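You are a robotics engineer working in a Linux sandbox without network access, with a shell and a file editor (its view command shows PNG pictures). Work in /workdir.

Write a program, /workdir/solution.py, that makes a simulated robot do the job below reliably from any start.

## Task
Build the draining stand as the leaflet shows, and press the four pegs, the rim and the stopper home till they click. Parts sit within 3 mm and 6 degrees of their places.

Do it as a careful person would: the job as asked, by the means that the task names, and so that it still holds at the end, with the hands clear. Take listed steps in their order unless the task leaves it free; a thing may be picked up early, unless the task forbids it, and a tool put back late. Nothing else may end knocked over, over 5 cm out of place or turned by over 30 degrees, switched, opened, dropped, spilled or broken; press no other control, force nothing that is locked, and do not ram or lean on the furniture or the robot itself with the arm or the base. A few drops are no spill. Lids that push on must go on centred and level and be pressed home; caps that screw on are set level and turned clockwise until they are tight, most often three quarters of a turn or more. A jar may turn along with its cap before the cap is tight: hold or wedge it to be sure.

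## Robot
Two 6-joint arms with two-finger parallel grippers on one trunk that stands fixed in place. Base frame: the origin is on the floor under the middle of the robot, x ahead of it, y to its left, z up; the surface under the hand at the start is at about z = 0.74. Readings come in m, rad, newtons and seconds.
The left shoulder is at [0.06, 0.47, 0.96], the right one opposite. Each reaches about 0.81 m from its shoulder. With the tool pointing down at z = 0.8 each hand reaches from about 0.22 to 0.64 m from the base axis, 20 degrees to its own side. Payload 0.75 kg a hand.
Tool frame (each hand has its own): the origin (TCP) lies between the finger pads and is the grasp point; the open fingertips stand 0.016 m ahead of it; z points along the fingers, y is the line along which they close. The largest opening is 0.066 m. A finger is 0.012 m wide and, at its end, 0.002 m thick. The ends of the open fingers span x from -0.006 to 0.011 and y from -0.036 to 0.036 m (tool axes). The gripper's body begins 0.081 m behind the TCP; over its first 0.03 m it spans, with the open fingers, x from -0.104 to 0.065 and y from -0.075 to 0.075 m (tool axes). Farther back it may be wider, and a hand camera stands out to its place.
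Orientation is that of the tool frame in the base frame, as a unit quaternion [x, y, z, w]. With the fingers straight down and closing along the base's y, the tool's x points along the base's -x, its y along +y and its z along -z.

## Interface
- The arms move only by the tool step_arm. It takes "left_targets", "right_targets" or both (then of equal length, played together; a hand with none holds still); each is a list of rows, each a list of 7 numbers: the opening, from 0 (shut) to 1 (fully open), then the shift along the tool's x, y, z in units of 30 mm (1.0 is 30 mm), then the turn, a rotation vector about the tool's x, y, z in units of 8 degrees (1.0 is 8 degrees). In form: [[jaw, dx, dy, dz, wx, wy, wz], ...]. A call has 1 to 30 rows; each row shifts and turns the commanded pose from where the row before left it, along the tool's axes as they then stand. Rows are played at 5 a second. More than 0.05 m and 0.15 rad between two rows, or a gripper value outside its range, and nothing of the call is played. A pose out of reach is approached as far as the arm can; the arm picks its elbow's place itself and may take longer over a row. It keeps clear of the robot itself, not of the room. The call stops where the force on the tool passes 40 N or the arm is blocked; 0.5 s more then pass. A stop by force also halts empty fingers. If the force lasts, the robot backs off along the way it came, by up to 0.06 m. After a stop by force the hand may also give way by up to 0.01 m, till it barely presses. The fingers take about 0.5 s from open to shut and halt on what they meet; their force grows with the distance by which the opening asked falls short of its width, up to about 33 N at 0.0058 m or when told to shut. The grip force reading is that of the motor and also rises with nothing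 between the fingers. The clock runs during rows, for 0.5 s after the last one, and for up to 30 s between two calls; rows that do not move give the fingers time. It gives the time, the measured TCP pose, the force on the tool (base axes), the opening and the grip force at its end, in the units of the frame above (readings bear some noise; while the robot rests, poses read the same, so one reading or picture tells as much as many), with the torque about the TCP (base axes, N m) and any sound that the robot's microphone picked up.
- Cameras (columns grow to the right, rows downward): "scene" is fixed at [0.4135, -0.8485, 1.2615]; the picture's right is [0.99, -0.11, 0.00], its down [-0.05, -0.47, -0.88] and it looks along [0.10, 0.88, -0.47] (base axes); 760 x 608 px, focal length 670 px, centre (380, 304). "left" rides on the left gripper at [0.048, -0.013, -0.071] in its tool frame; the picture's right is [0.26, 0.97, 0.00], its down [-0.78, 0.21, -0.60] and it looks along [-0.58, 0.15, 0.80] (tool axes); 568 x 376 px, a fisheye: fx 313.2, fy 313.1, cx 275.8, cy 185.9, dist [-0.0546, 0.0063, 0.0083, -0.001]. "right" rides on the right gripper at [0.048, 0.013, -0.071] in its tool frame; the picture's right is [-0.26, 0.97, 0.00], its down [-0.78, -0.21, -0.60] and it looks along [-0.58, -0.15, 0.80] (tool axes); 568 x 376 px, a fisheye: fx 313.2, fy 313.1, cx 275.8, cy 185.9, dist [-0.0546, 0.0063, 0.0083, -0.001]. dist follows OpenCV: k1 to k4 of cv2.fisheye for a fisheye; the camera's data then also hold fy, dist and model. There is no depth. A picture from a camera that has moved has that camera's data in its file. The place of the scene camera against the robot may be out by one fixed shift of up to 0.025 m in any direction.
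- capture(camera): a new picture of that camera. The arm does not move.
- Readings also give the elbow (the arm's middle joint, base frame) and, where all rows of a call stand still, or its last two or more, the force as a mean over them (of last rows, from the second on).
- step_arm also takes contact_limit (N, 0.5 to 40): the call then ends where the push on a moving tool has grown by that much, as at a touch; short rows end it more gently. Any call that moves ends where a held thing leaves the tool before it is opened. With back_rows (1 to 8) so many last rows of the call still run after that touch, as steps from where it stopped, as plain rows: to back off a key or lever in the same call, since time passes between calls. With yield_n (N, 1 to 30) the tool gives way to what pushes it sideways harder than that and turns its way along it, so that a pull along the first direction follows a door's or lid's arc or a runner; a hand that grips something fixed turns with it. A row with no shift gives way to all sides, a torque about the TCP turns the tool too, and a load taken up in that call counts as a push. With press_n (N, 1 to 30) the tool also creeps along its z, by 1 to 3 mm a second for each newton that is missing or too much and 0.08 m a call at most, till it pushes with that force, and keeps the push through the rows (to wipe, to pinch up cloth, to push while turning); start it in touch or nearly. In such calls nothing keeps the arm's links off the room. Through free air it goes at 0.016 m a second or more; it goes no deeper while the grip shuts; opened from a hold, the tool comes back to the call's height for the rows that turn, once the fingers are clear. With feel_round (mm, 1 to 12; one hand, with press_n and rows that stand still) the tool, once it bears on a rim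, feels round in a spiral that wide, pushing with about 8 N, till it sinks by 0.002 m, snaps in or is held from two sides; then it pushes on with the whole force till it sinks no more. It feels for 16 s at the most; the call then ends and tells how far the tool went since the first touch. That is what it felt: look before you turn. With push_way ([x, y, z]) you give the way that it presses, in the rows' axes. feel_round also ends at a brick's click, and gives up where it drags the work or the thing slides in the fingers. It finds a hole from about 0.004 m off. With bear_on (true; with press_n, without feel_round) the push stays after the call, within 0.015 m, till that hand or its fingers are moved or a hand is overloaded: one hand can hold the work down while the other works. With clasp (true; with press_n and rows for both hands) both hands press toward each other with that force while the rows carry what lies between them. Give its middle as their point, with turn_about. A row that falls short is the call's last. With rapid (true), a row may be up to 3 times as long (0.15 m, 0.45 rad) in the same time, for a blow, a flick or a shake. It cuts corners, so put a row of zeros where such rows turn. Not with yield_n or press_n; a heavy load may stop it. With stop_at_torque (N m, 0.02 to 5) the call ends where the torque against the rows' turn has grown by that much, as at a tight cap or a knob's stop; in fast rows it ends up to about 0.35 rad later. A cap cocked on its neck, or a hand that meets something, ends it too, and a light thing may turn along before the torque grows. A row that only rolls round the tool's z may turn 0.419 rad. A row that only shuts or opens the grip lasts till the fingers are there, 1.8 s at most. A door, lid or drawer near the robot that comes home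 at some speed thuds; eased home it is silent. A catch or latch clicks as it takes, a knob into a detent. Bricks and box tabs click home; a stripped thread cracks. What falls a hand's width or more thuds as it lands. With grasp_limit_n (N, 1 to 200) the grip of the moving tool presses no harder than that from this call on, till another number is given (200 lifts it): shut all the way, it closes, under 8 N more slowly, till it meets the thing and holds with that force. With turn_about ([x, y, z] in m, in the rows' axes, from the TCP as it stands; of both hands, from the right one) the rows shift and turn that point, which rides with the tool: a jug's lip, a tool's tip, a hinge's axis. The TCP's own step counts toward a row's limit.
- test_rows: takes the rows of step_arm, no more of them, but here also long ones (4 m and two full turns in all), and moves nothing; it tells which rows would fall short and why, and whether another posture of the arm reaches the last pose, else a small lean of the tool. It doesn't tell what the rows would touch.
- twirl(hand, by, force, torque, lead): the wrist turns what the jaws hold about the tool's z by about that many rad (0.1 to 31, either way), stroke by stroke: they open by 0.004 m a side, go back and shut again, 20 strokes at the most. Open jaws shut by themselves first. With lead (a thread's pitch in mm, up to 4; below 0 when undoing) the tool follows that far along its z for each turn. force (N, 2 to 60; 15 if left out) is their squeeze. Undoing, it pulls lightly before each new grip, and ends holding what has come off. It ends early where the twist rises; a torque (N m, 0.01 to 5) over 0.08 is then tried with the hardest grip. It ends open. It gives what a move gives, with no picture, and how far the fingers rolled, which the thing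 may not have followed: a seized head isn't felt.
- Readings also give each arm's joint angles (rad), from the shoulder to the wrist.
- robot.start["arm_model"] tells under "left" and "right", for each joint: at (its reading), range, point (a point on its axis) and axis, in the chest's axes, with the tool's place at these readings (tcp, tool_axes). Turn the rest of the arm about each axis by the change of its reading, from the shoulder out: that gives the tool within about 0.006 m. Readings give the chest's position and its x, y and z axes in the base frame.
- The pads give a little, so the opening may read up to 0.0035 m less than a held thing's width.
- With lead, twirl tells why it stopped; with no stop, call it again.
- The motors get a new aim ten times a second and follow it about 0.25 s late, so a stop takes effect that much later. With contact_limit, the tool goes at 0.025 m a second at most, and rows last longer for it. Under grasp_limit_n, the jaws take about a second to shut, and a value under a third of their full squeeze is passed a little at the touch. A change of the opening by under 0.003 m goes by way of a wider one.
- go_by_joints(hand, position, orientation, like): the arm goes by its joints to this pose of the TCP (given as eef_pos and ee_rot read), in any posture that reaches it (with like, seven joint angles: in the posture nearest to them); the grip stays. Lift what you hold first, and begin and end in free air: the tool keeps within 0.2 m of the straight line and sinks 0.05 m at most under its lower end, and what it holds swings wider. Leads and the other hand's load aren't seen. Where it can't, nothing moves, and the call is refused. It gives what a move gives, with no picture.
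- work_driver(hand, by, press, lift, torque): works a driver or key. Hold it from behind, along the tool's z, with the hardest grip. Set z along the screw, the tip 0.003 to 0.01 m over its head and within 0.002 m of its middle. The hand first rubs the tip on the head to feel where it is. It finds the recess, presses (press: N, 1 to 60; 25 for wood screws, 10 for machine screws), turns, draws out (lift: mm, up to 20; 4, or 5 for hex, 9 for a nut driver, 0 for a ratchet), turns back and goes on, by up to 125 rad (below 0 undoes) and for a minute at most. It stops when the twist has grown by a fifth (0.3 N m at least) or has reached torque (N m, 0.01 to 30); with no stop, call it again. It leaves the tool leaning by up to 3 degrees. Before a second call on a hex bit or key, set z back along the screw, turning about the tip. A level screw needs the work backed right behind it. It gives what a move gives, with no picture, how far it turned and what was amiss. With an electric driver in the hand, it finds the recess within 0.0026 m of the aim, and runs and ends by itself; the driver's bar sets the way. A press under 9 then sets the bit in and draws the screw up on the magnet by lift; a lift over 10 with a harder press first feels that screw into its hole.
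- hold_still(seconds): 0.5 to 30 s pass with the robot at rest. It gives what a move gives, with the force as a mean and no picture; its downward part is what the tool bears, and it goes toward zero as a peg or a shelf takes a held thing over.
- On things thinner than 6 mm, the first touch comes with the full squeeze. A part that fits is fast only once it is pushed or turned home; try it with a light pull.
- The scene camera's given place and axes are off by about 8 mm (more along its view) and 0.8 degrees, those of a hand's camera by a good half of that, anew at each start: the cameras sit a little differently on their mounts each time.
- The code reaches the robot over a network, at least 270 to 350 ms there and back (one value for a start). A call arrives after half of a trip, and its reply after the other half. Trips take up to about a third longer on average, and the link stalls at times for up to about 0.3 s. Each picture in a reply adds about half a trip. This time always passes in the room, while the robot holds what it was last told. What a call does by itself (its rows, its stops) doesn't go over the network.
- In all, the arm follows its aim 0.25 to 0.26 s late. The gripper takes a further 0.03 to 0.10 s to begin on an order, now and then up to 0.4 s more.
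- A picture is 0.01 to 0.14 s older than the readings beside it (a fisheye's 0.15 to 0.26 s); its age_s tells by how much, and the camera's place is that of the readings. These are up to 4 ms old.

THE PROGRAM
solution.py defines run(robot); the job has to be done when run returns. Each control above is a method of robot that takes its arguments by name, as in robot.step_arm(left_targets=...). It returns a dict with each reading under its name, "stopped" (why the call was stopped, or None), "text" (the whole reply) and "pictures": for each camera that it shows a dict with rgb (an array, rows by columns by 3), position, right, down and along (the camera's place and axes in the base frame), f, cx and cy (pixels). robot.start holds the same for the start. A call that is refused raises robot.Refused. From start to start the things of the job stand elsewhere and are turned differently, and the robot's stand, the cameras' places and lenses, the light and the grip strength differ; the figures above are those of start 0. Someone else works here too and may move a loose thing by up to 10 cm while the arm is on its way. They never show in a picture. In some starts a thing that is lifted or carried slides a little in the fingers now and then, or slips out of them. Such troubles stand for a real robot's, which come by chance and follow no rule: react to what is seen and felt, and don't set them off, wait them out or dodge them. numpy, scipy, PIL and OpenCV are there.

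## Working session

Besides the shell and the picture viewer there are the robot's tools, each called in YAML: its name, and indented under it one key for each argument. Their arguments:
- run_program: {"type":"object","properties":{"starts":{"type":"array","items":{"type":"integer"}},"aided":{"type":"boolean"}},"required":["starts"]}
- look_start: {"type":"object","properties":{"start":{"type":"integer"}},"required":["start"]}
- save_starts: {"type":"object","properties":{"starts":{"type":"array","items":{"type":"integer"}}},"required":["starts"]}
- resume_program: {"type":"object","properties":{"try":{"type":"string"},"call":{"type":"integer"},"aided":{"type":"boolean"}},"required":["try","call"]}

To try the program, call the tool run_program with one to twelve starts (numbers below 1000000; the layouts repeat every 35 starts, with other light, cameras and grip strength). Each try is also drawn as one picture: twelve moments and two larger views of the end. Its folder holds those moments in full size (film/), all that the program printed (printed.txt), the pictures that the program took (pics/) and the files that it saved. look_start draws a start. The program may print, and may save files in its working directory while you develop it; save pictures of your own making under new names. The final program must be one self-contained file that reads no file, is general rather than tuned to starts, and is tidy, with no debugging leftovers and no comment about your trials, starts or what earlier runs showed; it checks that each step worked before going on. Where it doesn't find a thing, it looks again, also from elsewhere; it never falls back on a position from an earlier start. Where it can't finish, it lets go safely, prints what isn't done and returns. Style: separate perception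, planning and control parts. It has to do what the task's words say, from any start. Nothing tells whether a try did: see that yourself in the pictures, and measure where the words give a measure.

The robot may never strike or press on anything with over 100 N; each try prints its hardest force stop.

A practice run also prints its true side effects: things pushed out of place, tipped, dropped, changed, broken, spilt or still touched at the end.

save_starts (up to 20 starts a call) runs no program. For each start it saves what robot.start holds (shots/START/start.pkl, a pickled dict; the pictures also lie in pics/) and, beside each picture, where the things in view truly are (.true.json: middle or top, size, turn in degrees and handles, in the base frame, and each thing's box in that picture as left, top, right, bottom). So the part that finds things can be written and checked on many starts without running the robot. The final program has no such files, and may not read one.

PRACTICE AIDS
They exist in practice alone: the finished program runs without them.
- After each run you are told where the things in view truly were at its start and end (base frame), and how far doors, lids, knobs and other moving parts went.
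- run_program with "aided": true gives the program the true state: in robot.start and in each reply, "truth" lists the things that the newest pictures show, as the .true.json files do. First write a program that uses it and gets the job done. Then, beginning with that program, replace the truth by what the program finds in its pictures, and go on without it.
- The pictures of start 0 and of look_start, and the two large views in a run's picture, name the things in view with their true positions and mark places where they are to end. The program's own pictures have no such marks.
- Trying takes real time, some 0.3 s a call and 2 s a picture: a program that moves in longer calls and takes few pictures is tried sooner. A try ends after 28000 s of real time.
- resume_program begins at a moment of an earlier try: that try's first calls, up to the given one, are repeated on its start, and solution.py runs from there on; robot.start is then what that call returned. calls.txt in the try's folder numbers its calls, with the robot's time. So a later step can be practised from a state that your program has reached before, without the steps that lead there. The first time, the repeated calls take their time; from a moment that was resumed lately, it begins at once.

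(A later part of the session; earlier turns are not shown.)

```bash
cd /workdir; cat src/h_finding.py src/i_planning.py
```

```text
from g_scene import *  # DEV
# ======================================================================================
# Perception, part 4: finding the kit with arms that are not yet calibrated, and finding loose things.
# ======================================================================================


def lock_on_mat(scene, view):
    """Corrects a rough belief by laying the mat, less the base, over the blue of a picture."""
    scene.enter(view)
    picture, mat = view.picture, scene.mat
    pixels = np.mgrid[4:picture.width:7, 4:picture.height:7].reshape(2, -1).T
    blue, *others = (picture.colours[colour][pixels[:, 1], pixels[:, 0]] for colour in (BLUE, WOOD, BROWN, GREEN, BLACK))
    usable = picture.open_at(pixels) & (np.max(others, axis=0) < 0.3) & (picture.sights(pixels)[:, 2] < -0.35)
    blue, sights, eye = blue[usable], picture.sights(pixels[usable]), picture.pose[:3, 3]
    base_place = inverse(mat.pose) @ scene.base.pose

    def expected(place, width):
        start, ways = carry(inverse(place), eye), sights @ place[:3, :3]

        def outside(shape, frame, z):
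            points = carry(inverse(frame), start + ways * ((z - start[2]) / ways[:, 2])[:, None])
            return (np.abs(points[:, :2]) - shape.high[:2]).max(axis=1)

        inside = np.min([-outside(MAT.shape, np.eye(4), 0)] + [outside(BASE.shape, base_place, z) for z in (0, 17 * MM)], axis=0)
        return 0.5 + 0.5 * np.tanh(inside / width)

    rows, place = scene.against_camera(view, mat), mat.pose
    stiffness = np.linalg.inv(scene.belief.spread(rows) + FIT_NOISE)
    for width in np.repeat([40, 25, 15, 9, 5], 5) * MM:
        now = expected(place, width)
        slope = np.stack([(expected(nudged(place, 1e-5 * step), width) - now) / 1e-5 for step in np.eye(6)], axis=1)
        information = 0.3 * slope.T @ slope
        place = nudged(place, np.linalg.solve(information + stiffness, 0.3 * slope.T @ (blue - now) - stiffness @ difference(place, mat.pose)))
    moved = difference(place, mat.pose)
    scene.belief.learn(rows, information, (information + stiffness) @ moved, scatter(3 * MM, 0.4 * DEG))


def orient_base(scene, views):
    """Tells which way round the base lies, from its cup, spout and studs."""
    base, scores = scene.base, []
    for half_turn in (np.eye(4), flat_pose(0, 0, 0, np.pi)):
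        fits = [align(view.picture, base.shape, base.pose @ half_turn, scatter(2 * MM, 0.5 * DEG), scene.bodies(base)) for view in views]
        scores.append(sum(fit.found for fit in fits if fit))
    if scores[1] > scores[0]:
        base.unknown.value = base.pose @ flat_pose(0, 0, 0, np.pi)


def lay_out_kit(scene):
    """Expects the holders on the mat, and the hoops and pegs in them."""
    for holder, place, slots, parts in ((scene.hoop_holder, HOOP_HOLDER_PLACE, HOOP_SLOTS, scene.hoops),
                                        (scene.peg_holder, PEG_HOLDER_PLACE, PEG_SLOTS, scene.pegs)):
        holder.expect(scene.mat.pose @ place, lying_flat(5 * MM, 1.5 * DEG), scene.mat)
        for part, slot in zip(parts, slots):
            part.expect(holder.pose @ slot, part.play(lying_flat(0.5 * MM, 0.7 * DEG, 0.3 * MM, 1.2 * DEG), place=holder.pose @ slot), holder)
            part.rests_on = holder


def balance(scene, arm, views):
    """Finds a camera's colour cast from the tints of the mat, the base and the holders."""
    swatches = ((scene.mat, (-0.225, 0.21), range(-140, 141, 40), range(-380, 381, 40), 0),
                (scene.base, (0, 0), (-100, -50, 0, 50), (-40, -20, 35), FLOOR),
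                (scene.peg_holder, (0.09, -0.215), (-17, 17), (-45, 0, 45), 22),
                (scene.hoop_holder, (0.11, -0.28), (-44, 44), (-72, -36, 0, 36, 72), 22))
    casts = [[] for _ in swatches]
    for view in views:
        scene.enter(view)
        tints = view.picture.tints()
        for found, (thing, tint, xs, ys, z) in zip(casts, swatches):
            pixels = view.picture.project(carry(thing.pose, np.array(list(itertools.product(xs, ys, [z]))) * MM))
            column, row = np.rint(pixels[view.picture.open_at(pixels)]).astype(int).T
            found += list(tints[row, column] - tint)
    arm.cast = np.mean([np.median(found, axis=0) for found in casts if len(found) > 10] or [(0, 0)], axis=0).clip(-0.1, 0.1)
    for view in views:
        view.picture.colours = view.picture.classify(arm.cast)


def calibrate(scene, views):
    """Finds the errors of both arms and the fixed part of the kit from the survey's views; tells how well they agree."""
    for arm in scene.arms:
        scene.fit_mount(arm, [view for view in views if view.arm is arm])
    scene.mat.expect(MAT_PLACE, lying_flat(60 * MM, 3 * DEG))
    scene.base.expect(MAT_PLACE @ BASE_PLACE, lying_flat(12 * MM, 3 * DEG), scene.mat)
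    for _ in range(2):
        for arm in scene.arms:
            arm.distrust()
        scene.mat.expect(scene.mat.pose, lying_flat(60 * MM, 3 * DEG))
        scene.base.expect(scene.mat.pose @ BASE_PLACE, lying_flat(12 * MM, 3 * DEG), scene.mat)
        for view in views:
            lock_on_mat(scene, view)
    lay_out_kit(scene)
    for arm in scene.arms:
        balance(scene, arm, [view for view in views if view.arm is arm])
    for view in views:
        scene.observe(view)
    orient_base(scene, views)
    scene.shake([scene.base], lying_flat(2 * MM, 0.5 * DEG))
    for view in views:
        scene.observe(view)
    fits = [fit for view in views for fit in view.fits.values() if fit]
    return sum(fit.found for fit in fits) / max(sum(fit.found / max(fit.agreement, 0.01) for fit in fits), 1)


CELL = 4 * MM
WORK_AREA = (-0.19, 0.37, -0.62, 0.62)      # the table top round the middle of the mat: x from, to, y from, to
VIEW_NOISE = scatter(0.6 * MM, 0.3 * DEG)


class FloorMap:
    """Where, seen from above, several views agree on a colour that no known thing accounts for."""

    def __init__(self, scene, views, height, by_spots):
        x0, x1, y0, y1 = WORK_AREA + np.repeat(scene.mat.pose[:2, 3], 2)
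        self.cells = np.stack(np.meshgrid(np.arange(x0, x1, CELL), np.arange(y0, y1, CELL), [0.0], indexing="ij"), axis=-1)[:, :, 0]
        self.levels = scene.level(self.cells)
        self.cells[..., 2] = self.levels + height
        points, self.sightings = self.cells.reshape(-1, 3), []
        for view in views:
            picture, eye = view.picture, view.picture.pose[:3, 3]
            pixels = picture.project(points + (22 * MM * unit((eye - points) * (1, 1, 0.3)) if by_spots else 0))
            shown = np.flatnonzero(picture.open_at(pixels) & (unit(points - eye)[:, 2] < -0.3))
            beyond = points[shown] + (points[shown] - eye) * (height / (eye[2] - points[shown, 2]))[:, None]
            for shape, place in scene.bodies(scene.mat, None if by_spots else scene.base) + [(EASEL, scene.mat.pose)]:
                clear = ~shape.hides(carry(inverse(place), eye), carry(inverse(place), beyond), 3 * MM)
                shown, beyond = shown[clear], beyond[clear]
            weight = np.zeros(len(points))
            weight[shown] = np.linalg.norm(points[shown] - eye, axis=1) ** -3
            self.sightings.append((view, pixels.reshape(self.cells.shape[:2] + (2,)), weight.reshape(self.cells.shape[:2])))

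    def evidence(self, colour):
        total, count = 0, 1e-9
        for view, pixels, weight in self.sightings:
            image = np.minimum(5 * view.blobs.map(STEEL, 4), 1) if colour == STEEL else view.picture.colours[colour]
            total, count = total + weight * sample(image, pixels), count + weight
        told = (count > 0.1) & ((colour != WHITE) | (self.levels > TABLE_TOP))
        return np.where(told, total / (count + 8) - 0.3, -0.25).astype(np.float32)


def resting(shape, rotation, x, y, level):
    """The pose in which a thing, so turned, rests on a level with its middle over a point."""
    middle = rotation @ shape.middle
    return pose((x - middle[0], y - middle[1], level - (shape.skin @ rotation[2]).min()), rotation)


def footprint(shape, rotation):
    flat = (shape.skin - shape.middle) @ rotation[:2].T / CELL
    half = int(shape.size / CELL) + 3
    image = np.zeros((2 * half + 1,) * 2, np.uint8)
    cv2.fillConvexPoly(image, cv2.convexHull(np.rint(flat[:, ::-1] + half).astype(np.int32)), 1)
    return image.astype(np.float32)


def guesses(scene, kind, views):
    """Poses in which a loose thing of a kind may lie, with the covariance of each."""
    found = []
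    for rest in kind.rests:
        height = np.ptp(kind.shape.skin @ rest[2])
        floor = FloorMap(scene, views, 0.6 * height, kind is SLEEVE)
        evidence = floor.evidence(kind.colour)
        upright = abs(rest[2, 2]) > 0.9
        period = np.pi if upright or kind in (SLEEVE,) else 2 * np.pi
        yaws = [0.0] if kind.round and upright else np.arange(0, period, 7.5 * DEG if kind.shape.size > 0.06 else 30 * DEG)
        prints = [footprint(kind.shape, turn(EZ * yaw) @ rest) for yaw in yaws]
        scores = np.array([cv2.filter2D(evidence, -1, p, borderType=cv2.BORDER_CONSTANT) / p.sum() for p in prints])
        for _ in range(3):
            _, i, k = np.unravel_index(np.argmax(scores), scores.shape)
            order = np.argsort(-scores[:, i, k])[:1 if kind.shape.size > 0.06 else None]
            for n in order if scores[:, i, k].max() > -0.2 else ():
                x, y = floor.cells[i, k, :2]
                found.append((scores[n, i, k], turn(EZ * yaws[n]) @ rest, x, y))
            near = np.linalg.norm(floor.cells[..., :2] - floor.cells[i, k, :2], axis=-1) < 0.03
            scores[:, near | (cv2.warpAffine(prints[order[0]], np.array([[1., 0, k - len(prints[0]) // 2], [0, 1, i - len(prints[0]) // 2]]), near.shape[::-1]) > 0)] = -1
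    best = max((score for score, *_ in found), default=0)
    return [guess for score, rotation, x, y in found if score + 0.3 > 0.6 * (best + 0.3) for guess in supports(scene, kind, rotation, x, y)]


def supports(scene, kind, rotation, x, y):
    """How a thing may rest over a point: flat on the mat or the table, or leaning on the mat's edge."""
    shape = kind.shape
    on_mat = np.mean(scene.level(carry(resting(shape, rotation, x, y, 0), shape.skin)) > TABLE_TOP)
    local = carry(inverse(scene.mat.pose), (x, y, 0))
    beyond = np.abs(local[:2]) - MAT.shape.high[:2]
    shift, yaw = (9 * MM, 12 * DEG) if kind is SLEEVE else (4 * MM, 4 * DEG if shape.size > 0.06 else 12 * DEG)
    flat = [level for level, possible in ((MAT_TOP, on_mat > 0.3), (TABLE_TOP, on_mat < 0.2)) if possible]
    options = [(resting(shape, rotation, x, y, level), lying_flat(shift, yaw, 0.2 * MM, 0.2 * DEG), 1.0) for level in flat]
    if 0 < on_mat < 0.75:
        axis = int(np.argmax(beyond))
        hinge = np.cross(EZ, scene.mat.pose[:3, axis] * np.sign(local[axis]))
        reach = np.ptp(shape.skin @ rotation.T @ np.cross(hinge, EZ))
        for share in (0.95, 0.5):
            tilt = np.arctan2(MAT_TOP - TABLE_TOP, share * reach)
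            place = resting(shape, turn(hinge * tilt) @ rotation, x, y, TABLE_TOP)
            options.append((place, lying_flat(shift, yaw, 1.5 * MM, 0.3 * tilt), 0.9 if beyond.max() > -4 * MM else 0.75))
    return options


def trial(scene, thing, place, covariance, views):
    """Fits a guess to several views in turn: the pose that comes of it and the share of its edges that are found."""
    others, covariance = scene.bodies(thing), thing.play(covariance, place=place) + thing.spin(place, 7 * DEG)
    for view in views[:3]:
        fit = align(view.picture, thing.shape, place, covariance + FIT_NOISE, others, view.blobs)
        if fit and fit.agreement > 0.25:
            softened = np.linalg.solve(np.eye(6) + fit.information @ VIEW_NOISE, fit.information)
            place, covariance = fit.pose, np.linalg.inv(np.linalg.inv(covariance + FIT_NOISE) + 0.3 * softened)
    fits = [fit for fit in (refine(view.picture, thing.shape, place, place, VIEW_NOISE, others, (3, 2)) for view in views) if fit]
    return place, sum(fit.agreement * fit.share for fit in fits) / (sum(fit.share for fit in fits) + 0.15)


def best_views(scene, thing, place, views, count):
    def worth(view):
        return shown_edges(view.picture, thing.shape, place, scene.bodies(thing))[1] / norm(view.picture.pose[:3, 3] - place[:3, 3])
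    return sorted(views, key=worth, reverse=True)[:count]


def best_guess(scene, thing, candidates, views):
    """The score, the fitted pose and the covariance of the candidate that the views bear out best."""
    best = (0.0, None, None)
    for place, covariance, liking in candidates:
        chosen = best_views(scene, thing, place, views, 4)
        fitted, agreement = trial(scene, thing, place, covariance, chosen)
        hook('trial', scene, thing, place, fitted, agreement * liking, chosen)  # DEV
        if agreement * liking > best[0]:
            best = (agreement * liking, fitted, covariance)
    return best


def find_loose(scene, thing, views, hints=()):
    """Looks for a lost thing in some views, anywhere on the table and at some likely poses; tells whether it was found."""
    likely = [(place, scatter(3 * MM, 4 * DEG), 1.0) for place in hints]
    score, place, covariance = best_guess(scene, thing, likely + guesses(scene, thing.kind, views), views)
    if score > 0.4:
        thing.expect(place, thing.play(np.minimum(covariance, scatter(2 * MM, 3 * DEG)), place=place) + thing.spin(place, 2 * DEG), scene.mat)
    hook('found', scene, thing, score)  # DEV
    return thing.found


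def find_base(scene, views):
    """Looks for the base anywhere on the mat, and moves the parts on it along; tells whether it was found."""
    base = scene.base
    candidates = [(base.pose, lying_flat(5 * MM, 2 * DEG), 1.0)]
    for place, _, _ in guesses(scene, BASE, views):
        yaw = yaw_of(base.pose) + wrap(yaw_of(place) - yaw_of(base.pose), np.pi)
        candidates.append((flat_pose(*place[:2, 3], MAT_TOP, yaw), lying_flat(8 * MM, 4 * DEG), 1.0))
    score, place, _ = best_guess(scene, base, candidates, views)
    if score > 0.4:
        scene.shake(scene.stand(), lying_flat(2 * MM, 1 * DEG), place @ inverse(base.pose))
    hook('found', scene, base, score)  # DEV
    return score > 0.4
from h_finding import *  # DEV
# ======================================================================================
# Planning, part 1: room to move, and ways through it.
# ======================================================================================

FAR = 40 * MM               # clearances are not told beyond this
TRAVEL_ROOM = 22 * MM       # kept on the way, save near its ends
MAX_SPAN = 0.598            # from the shoulder to the wrist

FINGER_POINTS = np.vstack([Hull(hull).surface(spacing * MM) for hull, spacing in zip(finger_hulls(0)[::2], (7, 13, 14))])
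BODY_POINTS = {side: np.vstack([Hull(hull).surface(17 * MM) for hull in body_hulls(side)]) for side in (1, -1)}


def gripper_points(arm, gap):
    """Points on the gripper in the tool's frame, and the room that each needs: none at the fingertips."""
    finger = FINGER_POINTS + (0, gap / 2, 0)
    points = np.vstack([finger, finger * (1, -1, 1), BODY_POINTS[arm.side]])
    return points, 7 * MM * ramp(-points[:, 2], 0, 80 * MM)


def arm_body(arm, joints=None):
    """An arm as an obstacle: shapes with their poses."""
    elbow, wrist, tool = arm.links(arm.joints if joints is None else joints)
    line = np.vstack([np.linspace(wrist, elbow, 10), np.linspace(elbow, arm.chain.shoulder, 10)])
    return [(gripper_shape(arm.side, round(arm.gap, 2)), tool), (Shape([], [Beads(line / MM, 48)]), np.eye(4))]


@lru_cache(maxsize=None)
def gripper_shape(side, gap):
    return Shape([], [Hull(hull) for hull in finger_hulls(gap) + body_hulls(side)])


def within_limits(arm, joints):
    """Which postures lie inside the joints' ranges, with the elbow and the wrist still bent."""
    low, high = arm.chain.limits.T + [[0.04], [-0.04]]
    span = np.linalg.norm(arm.chain.links(np.nan_to_num(joints))[1] - arm.chain.shoulder, axis=-1)
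    return np.all((joints > low) & (joints < high), axis=-1) & (joints[..., 4] > 0.2) & (span < MAX_SPAN)


def strain(arm, joints):
    """How awkward postures are: 0 in the middle of the reach, about 1 at its ends."""
    span = np.linalg.norm(arm.chain.links(joints)[1] - arm.chain.shoulder, axis=-1)
    return ramp(span, 0.55, MAX_SPAN) ** 2 + ramp(-joints[..., 4], -0.6, -0.2) ** 2 \
        + ramp(np.abs(joints[..., 5]), 2.4, 3.0) ** 2 + ramp(np.abs(joints[..., 3]), 1.2, 2.4) ** 2 + ramp(joints[..., 4], 1.9, 2.2)


class Room:
    """How far an arm stays from everything else. With load, what it holds counts as part of it."""

    def __init__(self, scene, arm, gap=None, ignore=(), load=True, alone=False):
        self.arm, held = arm, scene.held(arm)
        self.points, self.radii = gripper_points(arm, arm.gap if gap is None else gap)
        if held and load:
            skin = carry(held.unknown.value, held.shape.skin)
            self.points, self.radii = np.vstack([self.points, skin]), np.r_[self.radii, np.zeros(len(skin))]
        self.obstacles = scene.bodies(held, *ignore) + ([] if alone else arm_body(scene.other(arm)))
        if scene.mat.found:
            self.obstacles.append((EASEL, scene.mat.pose))
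        self.floor = TABLE_TOP if scene.surveyed else TABLE_TOP + 0.125

    def clearance(self, joints):
        """The clearance at each of many postures."""
        elbow, wrist, tools = self.arm.links(joints)
        forearm = wrist[:, None] + np.linspace(0, 1, 8)[:, None] * (elbow - wrist)[:, None]
        points = np.concatenate([self.points @ np.swapaxes(tools[:, :3, :3], 1, 2) + tools[:, None, :3, 3], forearm], axis=1)
        radii = np.broadcast_to(np.r_[self.radii, np.full(8, 45 * MM)], points.shape[:2]).ravel()
        flat = points.reshape(-1, 3)
        gaps = np.minimum(flat[:, 2] - self.floor, np.maximum(flat[:, 0] - 0.2, flat[:, 2] - 0.88)) - radii
        for shape, place in self.obstacles:
            middle, half = carry(place, shape.middle), np.abs(place[:3, :3]) @ (shape.high - shape.middle) + FAR + 10 * MM
            near = np.flatnonzero(np.abs(flat[:, 2] - middle[2]) < half[2])
            near = near[(np.abs(flat[near, 1] - middle[1]) < half[1]) & (np.abs(flat[near, 0] - middle[0]) < half[0])]
            if len(near):
                gaps[near] = np.minimum(gaps[near], shape.distance(carry(inverse(place), flat[near])) - radii[near])
        return np.minimum(gaps.reshape(len(joints), -1).min(axis=1), FAR)


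def sweep_length(arm, a, b):
    """About how far the fastest point of the gripper travels between postures."""
    first, second = arm.chain.forward(a), arm.chain.forward(b)
    twist = np.linalg.norm(first[..., :3, :3] - second[..., :3, :3], axis=(-2, -1)) / np.sqrt(2)
    return np.linalg.norm(first[..., :3, 3] - second[..., :3, 3], axis=-1) + 0.11 * twist


def joint_line(arm, a, b, spacing):
    rough = np.linspace(a, b, 9)
    return np.linspace(a, b, int(sweep_length(arm, rough[:-1], rough[1:]).sum() / spacing) + 2)


def straight_line(arm, start, goal, spacing):
    """The postures along a straight way between two poses of the tool."""
    step = difference(goal, start)
    count = int((norm(step[:3]) + 0.11 * norm(step[3:])) / spacing) + 1
    return arm.solve(np.array([nudged(start, step * t) for t in np.arange(1, count + 1) / count]))


def raised(arm, joints, height):
    """A posture with the tool higher up, drawn toward the shoulder if need be; None if there is none."""
    wrist, tool = arm.links(joints)[1:]
    inward = unit((arm.chain.shoulder - wrist) * (1, 1, 0))
    options = arm.solve(shifted(tool, height * EZ + np.outer(np.arange(0, 0.5, 0.05) * height, inward)))
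    fine = within_limits(arm, options) & (np.abs(options - joints).max(axis=1) < 1.2)
    return options[np.argmax(fine)] if fine.any() else None


def route(room, goal):
    """Legs through free air from the arm's posture to another, each as postures and clearances; None if there is no way."""
    arm, start = room.arm, room.arm.joints
    ends = np.array([start, goal])
    at_ends = np.minimum(room.clearance(ends), TRAVEL_ROOM)
    legs = {}

    def leg(a, b):
        key = (a.tobytes(), b.tobytes())
        if key not in legs:
            line = joint_line(arm, a, b, 14 * MM)
            need = np.min([at_end + 0.25 * np.maximum(sweep_length(arm, line, end) - 20 * MM, 0) for end, at_end in zip(ends, at_ends)], axis=0)
            room_left = room.clearance(line)
            legs[key] = (line, room_left) if np.all(room_left > np.minimum(need, TRAVEL_ROOM) - 2.5 * MM) else None
        return legs[key]

    def through(*postures):
        found = []
        for a, b in zip(postures, postures[1:]):
            if norm(a - b) > 1e-6:
                found.append(leg(a, b))
                if found[-1] is None:
                    return None
        return found

    ups, downs = ([end] + [q for q in (raised(arm, end, h) for h in (0.05, 0.1, 0.16)) if q is not None] for end in ends)
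    pairs = sorted(itertools.product(range(len(ups)), range(len(downs))), key=sum)
    for i, k in pairs:
        found = through(start, ups[i], downs[k], goal)
        if found is not None:
            return found
    random = np.random.default_rng(0)
    for attempt in range(60):
        i, k = random.integers(len(ups)), random.integers(len(downs))
        via = ups[i] + random.uniform(0, 1, 6) * (downs[k] - ups[i]) + random.normal(0, 0.1 + attempt / 150, 6) - (0, 0.35, -0.25, 0, 0, 0)
        found = through(start, ups[i], via, downs[k], goal) if within_limits(arm, via) else None
        if found is not None:
            return found
    return None


# ======================================================================================
# Planning, part 2: where to look from.
# ======================================================================================


def looking(arm, eye, target):
    """The posture that puts the hand's camera at one point with another in the clear upper part of its picture."""
    along = unit(np.subtract(target, eye))
    right = unit(np.cross(EZ, along))
    camera = pose(eye, np.c_[right, np.cross(along, right), along] @ turn(-EX * 8 * DEG))
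    return arm.solve(camera @ inverse(arm.mount.value))


def seen_from(scene, arm, joints, points, own=()):
    """Which of some points the hand's camera would see at a posture; own are the things that they lie on."""
    camera = arm.tool(joints) @ arm.mount.value
    eye = camera[:3, 3]
    shown = arm.lens.open_at(arm.lens.pixels(carry(inverse(camera), points)), 20)
    for shape, place in scene.bodies(scene.mat, *own) + arm_body(scene.other(arm)):
        if shown.any():
            back = inverse(place)
            shown[shown] = ~shape.hides(carry(back, eye), carry(back, points[shown] + 3 * MM * unit(eye - points[shown])), 0)
    return shown


def view_worth(scene, arm, joints, points, own, beside):
    """How much a posture's view tells about some points; best from near by, and across the line of sight from beside."""
    way = points.mean(axis=0) - (arm.tool(joints) @ arm.mount.value)[:3, 3]
    worth = seen_from(scene, arm, joints, points, own).mean() ** 1.5 * min(0.15 / norm(way), 1)
    worth *= 1 - 0.5 * ramp(-unit(way)[2], 0.7, 1.0) - 0.5 * ramp(unit(way)[2], -0.3, -0.1)
    for eye in beside:
        worth *= 0.35 + 0.65 * ramp(angle_between(way, points.mean(axis=0) - eye), 0.1, 0.9)
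    return worth


def vantage(scene, arm, points, own, beside, keep_off, random, nearest=0.13):
    """A free posture from which the hand's camera sees some points well, with its worth; keep_off are further obstacles."""
    count = 4000
    lean = np.c_[random.normal(0, 0.55, (count, 2)), np.zeros(count)]
    axes = Rotation.from_rotvec(lean).as_matrix() @ about_z(random.uniform(-np.pi, np.pi, count)) @ UPTURNED @ arm.mount.value[:3, :3]
    ways = unit(np.c_[random.uniform(-0.35, 0.35, count), random.uniform(-0.4, 0.05, count), np.ones(count)])
    distances = random.uniform(nearest, 0.34, count)
    sights = np.einsum("nij,nj->ni", axes, ways)
    joints = arm.solve(pose(points.mean(axis=0) - distances[:, None] * sights, axes) @ inverse(arm.mount.value))
    fine = within_limits(arm, joints) & (sights[:, 2] < -0.2)
    joints, distances = joints[fine], distances[fine]
    effort = 1 + 0.08 * np.abs(joints - arm.joints).max(axis=1) + 0.1 * strain(arm, joints)
    room = Room(scene, arm, OPENING)
    room.obstacles += list(keep_off)
    best, order, tried = (None, 0.0, 0.0), np.argsort(distances * effort), 0
    for batch in np.array_split(order, len(order) // 40 + 1):
        if tried > 45 or not len(batch):
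            break
        for k in batch[room.clearance(joints[batch]) > 25 * MM]:
            worth = view_worth(scene, arm, joints[k], points, own, beside)
            tried += 1
            if worth / effort[k] > best[2]:
                best = (joints[k], worth, worth / effort[k])
    return best[:2]
```

```bash
cd /workdir; cat src/j_grasping.py src/k_control.py
```

```text
from i_planning import *  # DEV
# ======================================================================================
# Planning, part 3: how to grip a thing so that it can be both picked up and put in its place.
# ======================================================================================

DOWNWARD = turn(EY * np.pi)
HOVER = 45 * MM
LEANS = np.arange(-170, 181, 10) * DEG


@dataclass
class Grasp:
    """A pose of the tool in a thing's frame, and the opening with which the fingers come to it."""
    arm: Arm
    hold: Hold
    tool: np.ndarray
    gap: float
    cost: float = 0.0

    @property
    def width(self):
        return self.hold.width * MM


def spins(kind):
    """The turns about its axis after which a part fits as well as before."""
    count = 24 if kind.round else kind.folds
    return pose(rotation=about_z(np.arange(count) * 2 * np.pi / count))


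def ends(kind):
    """The ways up in which a part fits: the sleeve's ends are alike."""
    return [np.eye(4)] + [pose(EZ * kind.shape.high[2], UPTURNED)] * (kind is SLEEVE)


def gripping(hold, lean, half_turns=0):
    point = pose(np.array(hold.point) * MM, about_z(hold.facing + half_turns * np.pi) @ about_y(lean) @ DOWNWARD)
    return point @ pose((-PINCH[0], 0, hold.depth * MM - FINGER_END))


def openings(hold):
    return [min((hold.width + spare) * MM, OPENING) for spare in (17, 9)]


def awkwardness(arm, tools, rise):
    """The cost of the postures at poses of the tool and straight above them; infinite where out of reach."""
    low, high = arm.solve(tools), arm.solve(shifted(tools, rise * EZ))
    fine = within_limits(arm, low) & within_limits(arm, high) & (tools[..., 2, 2] < -0.15) & (np.abs(high - low).max(axis=-1) < 0.7)
    lean = np.arccos(np.clip(-tools[..., 2, 2], -1, 1))
    return np.where(fine, strain(arm, np.nan_to_num(low)) + 0.3 * strain(arm, np.nan_to_num(high)) + 0.8 * lean ** 2, np.inf)


def tightness(room, tools, rise):
    """The cost of having little room at poses of the tool and on the way up from them; infinite with none."""
    ladder = shifted(tools[:, None], np.outer([0, 0.3, 1], rise * EZ))
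    gaps = room.clearance(room.arm.solve(ladder).reshape(-1, 6)).reshape(-1, 3)
    return np.where(gaps.min(axis=1) > 0.8 * MM, 0.5 * ramp(-gaps[:, 0], -4 * MM, 0) + 0.5 * ramp(-gaps[:, 1], -5 * MM, 0), np.inf)


def cheapest(room, tools, costs, rise):
    """The index and the whole cost of the best among poses of the tool."""
    best = (None, np.inf)
    order = np.argsort(costs)[:np.isfinite(costs).sum()]
    for batch in np.array_split(order, len(order) // 4 + 1):
        if not len(batch) or costs[batch[0]] > best[1] - 0.3:
            break
        total = costs[batch] + tightness(room, tools[batch], rise)
        if total.min() < best[1]:
            best = (batch[np.argmin(total)], total.min())
    return best


def release_gap(width):
    return min(width + 8 * MM, OPENING)


def choose_grasp(scene, arm, thing, places, source=None, holds=None, beat=np.inf):
    """The best grasp of a thing, at its pose or at source, with which it can be put at one of some places; None if there is none."""
    kind, source, families = thing.kind, thing.pose if source is None else source, []
    turns = spins(kind)
    for end, hold in itertools.product(ends(kind), holds or kind.holds):
        for lean, half_turns in itertools.product(LEANS, range(2 if kind is BASE else 1)):
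            tool = gripping(hold, lean, half_turns)
            picks = source @ end @ turns @ tool
            if picks[:, 2, 2].min() < -0.15:
                puts = (places[:, None] @ turns @ tool).reshape(-1, 4, 4) if len(places) else picks
                costs = awkwardness(arm, picks, HOVER), awkwardness(arm, puts, HOVER + kind.entry * MM)
                families.append((hold.cost + costs[0].min() + costs[1].min(), hold, picks, puts, costs))
    best, rooms = None, {}

    def room(gap, putting):
        if (gap, putting) not in rooms:
            rooms[gap, putting] = Room(scene, arm, gap, scene.stand() if putting and kind is BASE else (thing,), alone=True)
            rooms[gap, putting].obstacles += [] if putting else [(thing.shape, source)]
        return rooms[gap, putting]

    for least, hold, picks, puts, costs in sorted(families, key=lambda family: family[0]):
        if least >= (best.cost - 0.4 if best else beat):
            break
        put_cost = cheapest(room(release_gap(hold.width * MM), True), puts, costs[1], HOVER)[1] if len(places) else 0
        for narrow, gap in enumerate(openings(hold) if np.isfinite(put_cost) else ()):
            k, pick_cost = cheapest(room(gap, False), picks, costs[0], HOVER)
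            cost = hold.cost + pick_cost + put_cost + 0.3 * narrow
            if cost < (best.cost if best else beat):
                best = Grasp(arm, hold, inverse(source) @ picks[k], gap, cost)
    return best


def choose_placing(scene, thing, places, width):
    """Of the places for a held thing and their like turns, the one that its arm can best put it at; None if there is none."""
    arm, kind = thing.holder, thing.kind
    options = np.concatenate([(places[:, None] @ spins(kind) @ end).reshape(-1, 4, 4) for end in ends(kind)])
    tools = options @ inverse(thing.unknown.value)
    costs = awkwardness(arm, tools, HOVER + kind.entry * MM) + 0.05 * np.nan_to_num(np.abs(arm.solve(tools) - arm.joints).max(axis=1))
    k, _ = cheapest(Room(scene, arm, release_gap(width), load=False, alone=True), tools, costs, HOVER)
    return None if k is None else options[k]


def best_grasp(scene, thing, places, source=None, holds=None, beat=np.inf):
    """The same with whichever arm does it better."""
    best, at = None, (thing.pose if source is None else source)[:3, 3]
    for arm in sorted(scene.arms, key=lambda each: norm(each.chain.shoulder - at)):
        best = choose_grasp(scene, arm, thing, places, source, holds, best.cost - 0.3 if best else beat) or best
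    return best


# ======================================================================================
# Planning, part 4: where the base should stand for a step, and where things can be put aside.
# ======================================================================================


def gap_between(shape, place, bodies):
    """The distance of a thing from the nearest of some others."""
    points, gaps = carry(place, shape.skin[::2]), [1.0]
    for other, other_place in bodies:
        if norm(carry(other_place, other.middle) - carry(place, shape.middle)) < other.size + shape.size + 0.06:
            gaps.append(other.distance(carry(inverse(other_place), points)).min())
    return min(gaps)


def lane(scene, shift):
    """The room that the base sweeps on its way, as an obstacle."""
    half = BASE.shape.high[:2] + np.abs(shift @ scene.base.pose[:3, :2]) / 2
    return Shape([], [Block(*half / MM, 0, 100)]), shifted(scene.base.pose, shift / 2)


def seat_effort(arm, kind, places):
    """How awkward it is at best to put a part at each of some places, with nothing in the way."""
    tools = np.array([gripping(hold, lean) for hold in kind.holds for lean in LEANS if abs(lean) < 1.1])
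    extra = np.repeat([hold.cost for hold in kind.holds], len(tools) // len(kind.holds))
    options = places[:, None, None] @ spins(kind)[::2 if kind.round else 1, None] @ tools
    return (awkwardness(arm, options, HOVER + kind.entry * MM) + extra).min(axis=(1, 2)).clip(max=6)


def choose_shift(scene, steps):
    """By how much the base is best slid toward the robot and then sideways for some steps: (arms, kind, seat) each."""
    base, mat = scene.base, scene.mat
    local = carry(inverse(mat.pose) @ base.pose, corners(*BASE.shape.high[:2] / MM, 0, 0) * MM)
    slack = max(local[:, 0].min() + MAT.shape.high[0] - 4 * MM, 0)
    forwards = [0.0] + [way for way in (0.5 * slack, slack) if way > 0.025]
    shifts = np.array([(-x, y, 0) for x in forwards for y in (0, -0.04, 0.04, -0.07, 0.07, -0.1, 0.1, -0.13)])
    efforts = [np.min([seat_effort(arm, kind, shifted(base.pose @ place, shifts)) for arm in arms], axis=0) for arms, kind, place in steps]
    costs = np.max(efforts, axis=0) + 0.5 * np.mean(efforts, axis=0) + 0.8 * np.count_nonzero(shifts, axis=1)
    fixed = [scene.hoop_holder, scene.peg_holder]
    for k, shift in enumerate(shifts[1:], 1):
        for thing in scene.known(mat, *scene.stand()):
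            if gap_between(thing.shape, thing.pose, [lane(scene, shift)]) < 5 * MM:
                costs[k] += np.inf if thing in fixed else 0.5
    return shifts[np.argmin(costs)]


def free_spots(scene, thing, rotations, keep_out):
    """Poses in which a thing would rest flat and clear of all else, the handiest first."""
    shape, mat = thing.shape, scene.mat.pose
    bodies = scene.bodies(thing, scene.mat) + [(EASEL, mat), lane(scene, np.zeros(3))]
    options = []
    for x, y in itertools.product(np.arange(-0.14, 0.25, 0.025), np.arange(-0.5, 0.53, 0.025)):
        at = carry(mat, (x, y, 0))
        reach = min(norm((at - arm.chain.shoulder)[:2]) for arm in scene.arms)
        options.append((4 * max(reach - 0.45, 0) + norm(at - thing.middle) + 0.6 * norm(at - scene.base.middle), at))
    for _, at in sorted(options, key=lambda option: option[0]):
        if min(other.distance(carry(inverse(place), at[None] + 10 * MM * EZ))[0] for other, place in bodies) < 30 * MM:
            continue
        for rotation in rotations:
            place = resting(shape, rotation, at[0], at[1], scene.level(at))
            outline = carry(place, corners(*(shape.high - shape.middle)[:2] / MM + 6, 0, shape.high[2] / MM) * MM)
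            around = (outline[:, None] + corners(20, 20, 0, 0) * MM * (scene.level(at) < MAT_TOP)).reshape(-1, 3)
            on_table = carry(inverse(mat), outline)[:, 0].min() > -MAT.shape.high[0] - 5 * MM
            if on_table and np.ptp(scene.level(around)) == 0 and gap_between(shape, place, bodies) > 24 * MM \
                    and gap_between(shape, place, keep_out) > 15 * MM:
                yield place


def plan_staging(scene, thing, keep_out=(), onward=None):
    """A grasp and a free spot for a thing; with onward, a spot from which it can be taken on to that place."""
    kind, rotation = thing.kind, thing.pose[:3, :3]
    rests = [UPRIGHT] * (kind not in (HOOP, PEG)) + [rest for rest in kind.rests if abs(rest[2] @ rotation[2]) > 0.8 or abs(rest[2, 2] - rotation[2, 2]) < 0.3]
    best = (np.inf, None, None)
    for number, rest in enumerate(rests[:1] + [rest for rest in rests[1:] if rest is not UPRIGHT]):
        yaws = [0] if kind.round and abs(rest[2, 2]) > 0.9 else np.arange(0, 180 if rest is UPRIGHT else 360, 30) * DEG
        for place in itertools.islice(free_spots(scene, thing, [turn(EZ * yaw) @ rest for yaw in yaws], keep_out), 0, 90, 3):
            first = best_grasp(scene, thing, place[None], beat=best[0] - 0.2)
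            second = first and (best_grasp(scene, thing, onward[None], place, beat=best[0] - first.cost) if onward is not None else first)
            if second and first.cost + second.cost + 0.2 * number < best[0]:
                best = (first.cost + second.cost + 0.2 * number, first, place)
    return best


# ======================================================================================
# Planning, part 5: the steps of the leaflet.
# ======================================================================================


def feet_of(kind, place):
    """The points on which a part stands at a pose."""
    upturned = kind is SLEEVE and place[2, 2] < 0
    return carry(place, np.array(kind.feet) * MM + upturned * kind.shape.high[2] * EZ)


@dataclass(eq=False)
class Step:
    """A part and its seat on the base. The parts of the carriers form that seat."""
    base: Thing
    part: Thing
    seat: np.ndarray
    carriers: tuple = ()
    clicked: bool = False

    @property
    def done(self):
        return self.part.rests_on is self.base

    @property
    def place(self):
        """Where the part belongs, given how the carriers have come to sit."""
        drifts = [step.part.middle - carry(step.place, step.part.shape.middle) for step in self.carriers]
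        return shifted(self.base.pose @ self.seat, np.mean(drifts or [np.zeros(3)], axis=0).clip(-1.5 * MM, 1.5 * MM) * (1, 1, 0))

    @property
    def release_place(self):
        return shifted(self.place, self.part.kind.drop * MM * EZ)

    def errors(self):
        """How far the part's feet are beside their places, how far the higher one is above its place, and how much it leans."""
        kind, place = self.part.kind, self.part.pose
        feet, homes = feet_of(kind, place), feet_of(kind, self.place)
        offsets = min(feet - homes, feet - homes[::-1], key=norm)
        lean = angle_between(place[:3, 2] * (np.sign(place[2, 2]) if kind is SLEEVE else 1), EZ)
        return np.linalg.norm(offsets[:, :2], axis=1).max(), offsets[:, 2].max(), lean

    @property
    def height(self):
        return self.errors()[1]

    @property
    def engaged(self):
        """Whether the part has passed the mouth of its seat."""
        beside, above, lean = self.errors()
        return beside < 5 * MM and above < (self.part.kind.entry - 4) * MM and lean < 8 * DEG

    @property
    def home(self):
        beside, above, lean = self.errors()
        return beside < 2.8 * MM and abs(above) < 2.8 * MM and lean < 5 * DEG and self.clicked == self.part.kind.clicks

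    def tool(self, turned, height):
        """The tool's pose that holds the part some millimetres above its seat, turned as it is in a given pose."""
        kind = self.part.kind
        shift = feet_of(kind, self.place).mean(axis=0) - feet_of(kind, turned).mean(axis=0) + height * MM * EZ
        return shifted(turned, shift) @ inverse(self.part.unknown.value)

    def nearest_place(self):
        """Of the like poses in which the part is home, the one nearest to its present pose."""
        kind, now = self.part.kind, self.part.pose
        end = max(ends(kind), key=lambda option: option[2, 2] * now[2, 2])
        if kind.round:
            return pose((self.place @ end)[:3, 3], turn_between(now[:3, 2], end[:3, 2]) @ now[:3, :3])
        return min(self.place @ spins(kind), key=lambda option: norm(difference(option, now)[3:]))


def near_arms(scene, thing):
    """The arm that is nearest to a thing, and the other one too if it is about as near."""
    reach = {arm: norm(arm.chain.shoulder - thing.middle) for arm in scene.arms}
    return [arm for arm in sorted(reach, key=reach.get) if reach[arm] < min(reach.values()) + 0.15]


def leaflet(scene):
    """The steps in the leaflet's order, in three stretches; for each stretch the base may stand elsewhere."""
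    def steps(parts, seats, carriers=()):
        shoulder = near_arms(scene, parts[0])[0].chain.shoulder
        parts = sorted(parts, key=lambda part: (not part.found, norm(part.middle - scene.base.middle)))
        seats = sorted(seats, key=lambda place: -norm((scene.base.pose @ place)[:3, 3] - shoulder))
        return [Step(scene.base, part, place, carriers) for part, place in zip(parts, seats)]

    rails, sleeve, bar = steps(scene.rails, RAIL_SEATS), steps([scene.sleeve], [SLEEVE_SEAT]), steps([scene.bar], [BAR_SEAT])
    return [rails + steps(scene.hoops, HOOP_SEATS, rails),
            steps([scene.grid], [GRID_SEAT]) + sleeve + steps([scene.rim], [RIM_SEAT], sleeve) + steps([scene.stopper], [STOPPER_SEAT]),
            bar + steps(scene.pegs, PEG_SEATS, bar)]
from j_grasping import *  # DEV
# ======================================================================================
# Control, part 1: moving a soft arm with friction to where it is truly wanted.
# ======================================================================================

STIFFNESS = np.array([60, 110, 165, 15, 37, 10.0])      # N m per rad
JITTER = scatter(0.35 * MM, 2.5e-3)                     # of the motors' aim
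ROW_SHIFT, ROW_TURN = 0.03, 8 * DEG                     # the units of a row
MAX_SHIFT, MAX_TURN, MAX_ROWS = 0.047, 0.14, 30


class Setback(Exception):
    """A step did not go as planned."""


class Trail:
    """A Kalman filter over how far each joint trails its aim, and over the error with which that aim is reckoned here.

    The rows of its terms are friction, more friction under load, sag under load, and what changes from place to place.
    """

    USUAL = np.array([(2.5, 10, 4.5, 1, 2.3, 1), (0, 16, 2, 0, 0, 0), (0, -34, -4, 0, -5, 0), (0, 0, 0, 0, 0, 0)]) * 1e-3
    SPREAD = np.array([(1.2, 3, 2, 0.7, 1, 0.7), (0, 3, 1, 0, 0, 0), (0, 8, 6, 8, 6, 0), (1, 2, 1.5, 1.2, 1.2, 1.2)]) * 1e-3
    LOCAL, AIM = slice(18, 24), slice(24, 30)

    def __init__(self, arm):
        self.arm, self.terms = arm, self.USUAL.copy()
        self.covariance = np.diag(np.r_[self.SPREAD.ravel() ** 2, np.zeros(6)])
        self.doubt_aim(8 * MM, 12e-3)

    def doubt_aim(self, shift, angle):
        self.covariance[self.AIM], self.covariance[:, self.AIM] = 0, 0
        to_origin = lever(self.arm.tool()[:3, 3], np.zeros(3))
        self.covariance[self.AIM, self.AIM] = to_origin @ scatter(shift, angle) @ to_origin.T

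    def factors(self, joints, heading):
        load = self.arm.loads(joints)
        return np.stack(np.broadcast_arrays(heading, heading * np.abs(load), load, 1), axis=-2)

    def lead(self, joints, heading):
        """By how much the aims must lead postures whose joints head one way (1), the other (-1) or nowhere (0)."""
        return np.sum(self.factors(joints, heading) * self.terms, axis=-2)

    def wander(self, travel):
        keep = np.exp(-travel / SLACK_RANGE)
        self.terms[3] *= keep
        self.covariance[self.LOCAL] *= keep
        self.covariance[:, self.LOCAL] *= keep
        self.covariance[self.LOCAL, self.LOCAL] += np.diag(self.SPREAD[3] ** 2) * (1 - keep ** 2)

    def learn(self, aim, heading):
        """Learns from where the joints came to rest behind an aim; returns the motion that corrects the reckoned aim."""
        joints, chain, moved = self.arm.joints, self.arm.chain, np.abs(heading) > 0.99
        to_joints = np.linalg.inv(chain.jacobian(joints))
        rows = np.hstack([*map(np.diag, self.factors(joints, heading)), to_joints @ lever(np.zeros(3), chain.forward(joints)[:3, 3])])[moved]
        noise = (to_joints @ JITTER @ to_joints.T + 1e-6 * np.eye(6))[moved][:, moved]
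        excess, spread = (aim - joints - self.lead(joints, heading))[moved], rows @ self.covariance @ rows.T
        oddness = excess @ np.linalg.solve(spread + noise, excess) / max(len(excess), 1)
        gain = self.covariance @ rows.T @ np.linalg.inv(spread + noise * (1 + (oddness / 3) ** 2))
        change = gain @ excess
        self.covariance -= gain @ rows @ self.covariance
        self.terms += change[:24].reshape(4, 6)
        if oddness > 5:
            self.covariance[self.AIM, self.AIM] *= 2
        hook('trail', self, oddness, chain.jacobian(joints) @ (aim - joints - self.lead(joints, heading)))  # DEV
        return nudged(np.eye(4), -change[self.AIM])


class Hand:
    """Drives one arm, and keeps track of the aim that the robot holds for it."""

    def __init__(self, robot, scene, arm):
        self.robot, self.scene, self.arm = robot, scene, arm
        self.aim, self.jaw, self.trail = arm.told_tool(robot.start), 1.0, Trail(arm)
        self.reply, self.clicked, self.width = robot.start, False, 0.0

    def read(self, reply):
        self.reply = reply
        self.clicked |= any(line.startswith("heard") and ("snap" in line or "click" in line) for line in reply["text"].splitlines())
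        if 'heard' in reply: hook('say', f'   heard {reply["heard"]}')  # DEV
        for arm in self.scene.arms:
            arm.move_to(arm.chain.backward(arm.told_tool(reply)))
            arm.gap = float(reply[arm.name + "_finger_gap"])

    def rows_to(self, aims, jaws):
        rows, last = [], self.aim
        for aim, jaw in zip(aims, jaws):
            step = difference(aim, last)
            count = int(max(norm(step[:3]) / MAX_SHIFT, norm(step[3:]) / MAX_TURN)) + 1
            for between in [nudged(last, step * k / count) for k in range(1, count + 1)]:
                local = inverse(last) @ between
                rows.append(([float(jaw), *map(float, local[:3, 3] / ROW_SHIFT), *map(float, turn_of(local[:3, :3]) / ROW_TURN)], between))
                last = between
        return rows

    def play(self, aims, jaws):
        """Sends aims, as the robot reckons poses, one to a row."""
        rows = self.rows_to(aims, jaws)
        for first in range(0, len(rows), MAX_ROWS):
            chunk = rows[first:first + MAX_ROWS]
            try:
                self.read(self.robot.step_arm(**{self.arm.name + "_targets": [row for row, _ in chunk]}))
            except self.robot.Refused as refusal:
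                raise Setback(f"a move of the {self.arm.name} arm was refused: {refusal}") from None
            self.aim, self.jaw = chunk[-1][1], chunk[-1][0][0]
            stopped, held = self.reply["stopped"], self.scene.held(self.arm)
            if stopped:
                self.guess_aim()
            if held and (self.arm.gap < 0.5 * self.width or "left the tool" in (stopped or "")):
                held.lose()
                raise Setback(f"the {held.kind.name} slipped out of the fingers")
            if stopped:
                raise Setback(f"the {self.arm.name} arm was {stopped}")

    def guess_aim(self):
        """After a stop the aim is only known from the load on the motors."""
        name, chain, joints = self.arm.name, self.arm.chain, self.arm.joints
        torques = chain.jacobian(joints).T @ np.r_[self.reply[name + "_contact_force"], self.reply[name + "_torque"]]
        self.aim = chain.forward(joints + self.trail.lead(joints, 0) - torques / STIFFNESS)
        self.trail.doubt_aim(5 * MM, 10e-3)

    def follow(self, postures, gap=None, push=None, last_gap=None):
        """Goes through postures, leading each joint by its friction.

        The fingers take the one gap before the move and the other at its end. It ends with the motors
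        relaxed or, given a push (N), bearing down with about that.
        """
        chain, trail, start = self.arm.chain, self.trail, self.arm.joints
        trail.wander(norm(postures[-1] - start))
        heading = np.clip(np.diff(np.vstack([start, postures]), axis=0) / 0.6e-3, -1, 1)
        aims = postures + trail.lead(postures, heading)
        if push is None:
            ending = [aims[-1], aims[-1], postures[-1] + trail.lead(postures[-1], heading[-1] * (0.3, 0.3, 0.3, 1, 1, 1))]
        else:
            jacobian = chain.jacobian(postures[-1])
            sinking = np.clip(np.linalg.solve(jacobian, np.r_[-EZ, 0, 0, 0]) / 0.4, -1, 1)
            edge = postures[-1] + trail.lead(postures[-1], sinking)
            ending = [edge - share * push * jacobian[2] / STIFFNESS for share in (0.6, 1, 1)]
        jaw = self.jaw if gap is None else gap / OPENING
        poses = [self.aim] * int(jaw != self.jaw) + list(chain.forward(np.vstack([aims, ending])))
        self.play(poses, [jaw] * (len(poses) - 2) + [jaw if last_gap is None else last_gap / OPENING] * 2)
        if push is None:
            self.aim = trail.learn(aims[-1], heading[-1]) @ self.aim

    def travel(self, goal, gap=None):
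        """Goes through free air to a posture, slowly where there is little room; the fingers have a gap when it is there."""
        legs = route(Room(self.scene, self.arm, min(self.arm.gap, gap or OPENING)), goal)
        if legs is None:
            raise Setback(f"the {self.arm.name} arm has no free way")
        postures = []
        for line, clearance in legs:
            pace = np.clip(1.3 * np.minimum(clearance[:-1], clearance[1:]), 12 * MM, 45 * MM)
            steps = np.maximum(sweep_length(self.arm, line[:-1], line[1:]) / pace, np.abs(np.diff(line, axis=0)).max(axis=1) / 0.13)
            clock = np.r_[0, np.cumsum(steps)]
            ticks = np.linspace(0, clock[-1], int(clock[-1]) + 2)[1:]
            ticks = np.r_[ticks[:-1], clock[-1] - 0.2 * ticks[0], clock[-1]]
            postures.append(np.array([np.interp(ticks, clock, column) for column in line.T]).T)
        self.follow(np.vstack(postures or [goal]), gap if gap and gap < self.arm.gap - 2 * MM else None, last_gap=gap)

    def glide(self, goal, spacing=12 * MM, **options):
        """Takes the tool straight to a true pose."""
        postures = straight_line(self.arm, self.arm.tool(), goal, spacing)
        if np.isnan(postures).any() or np.abs(np.diff(np.vstack([self.arm.joints, postures]), axis=0)).max() > 0.5:
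            raise Setback(f"the {self.arm.name} arm cannot reach along a straight way")
        self.follow(postures, **options)

    def settle(self, goal, tolerance, point=np.zeros(3), tries=3, **options):
        """Glides to a true pose, and corrects until a point that rides on the tool is near enough to its place."""
        for _ in range(tries):
            self.glide(goal, 9 * MM, **options)
            miss = carry(self.arm.tool(), point) - carry(goal, point)
            hook('say', f'   settle {miss.reshape(-1) * 1e3}')  # DEV
            if np.linalg.norm(miss * (1, 1, 0.6), axis=-1).max() < tolerance:
                break
        return miss

    def widest(self, joints, gap):
        """The full opening if there is room to open that far at a posture, else the given gap."""
        rooms = [Room(self.scene, self.arm, wider) for wider in np.linspace(gap, OPENING, 4)[1:]]
        return OPENING if min(room.clearance(joints[None])[0] for room in rooms) > 4 * MM else gap

    def rise(self, height):
        """Goes straight up, or as nearly so as the arm reaches; empty fingers then open wide if they have room."""
        goal = raised(self.arm, self.arm.joints, height)
        if goal is None:
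            raise Setback(f"the {self.arm.name} arm cannot rise")
        self.glide(self.arm.tool(goal), 9 * MM, last_gap=self.widest(goal, self.jaw * OPENING) if self.jaw else None)

    def shut(self):
        self.play([self.aim] * 2, [0, 0])
        self.width, self.clicked = self.arm.gap, False

    def open(self, gap):
        """Takes the load off the motors where the hand is, and then opens the fingers."""
        aim = self.arm.chain.forward(self.arm.joints + self.trail.lead(self.arm.joints, 0))
        self.play([aim] * 4, [self.jaw] * 2 + [gap / OPENING] * 2)

    def snap(self):
        """A view from where the hand is."""
        return self.scene.view(self.arm, self.robot.capture(camera=self.arm.name)["pictures"][self.arm.name])
```

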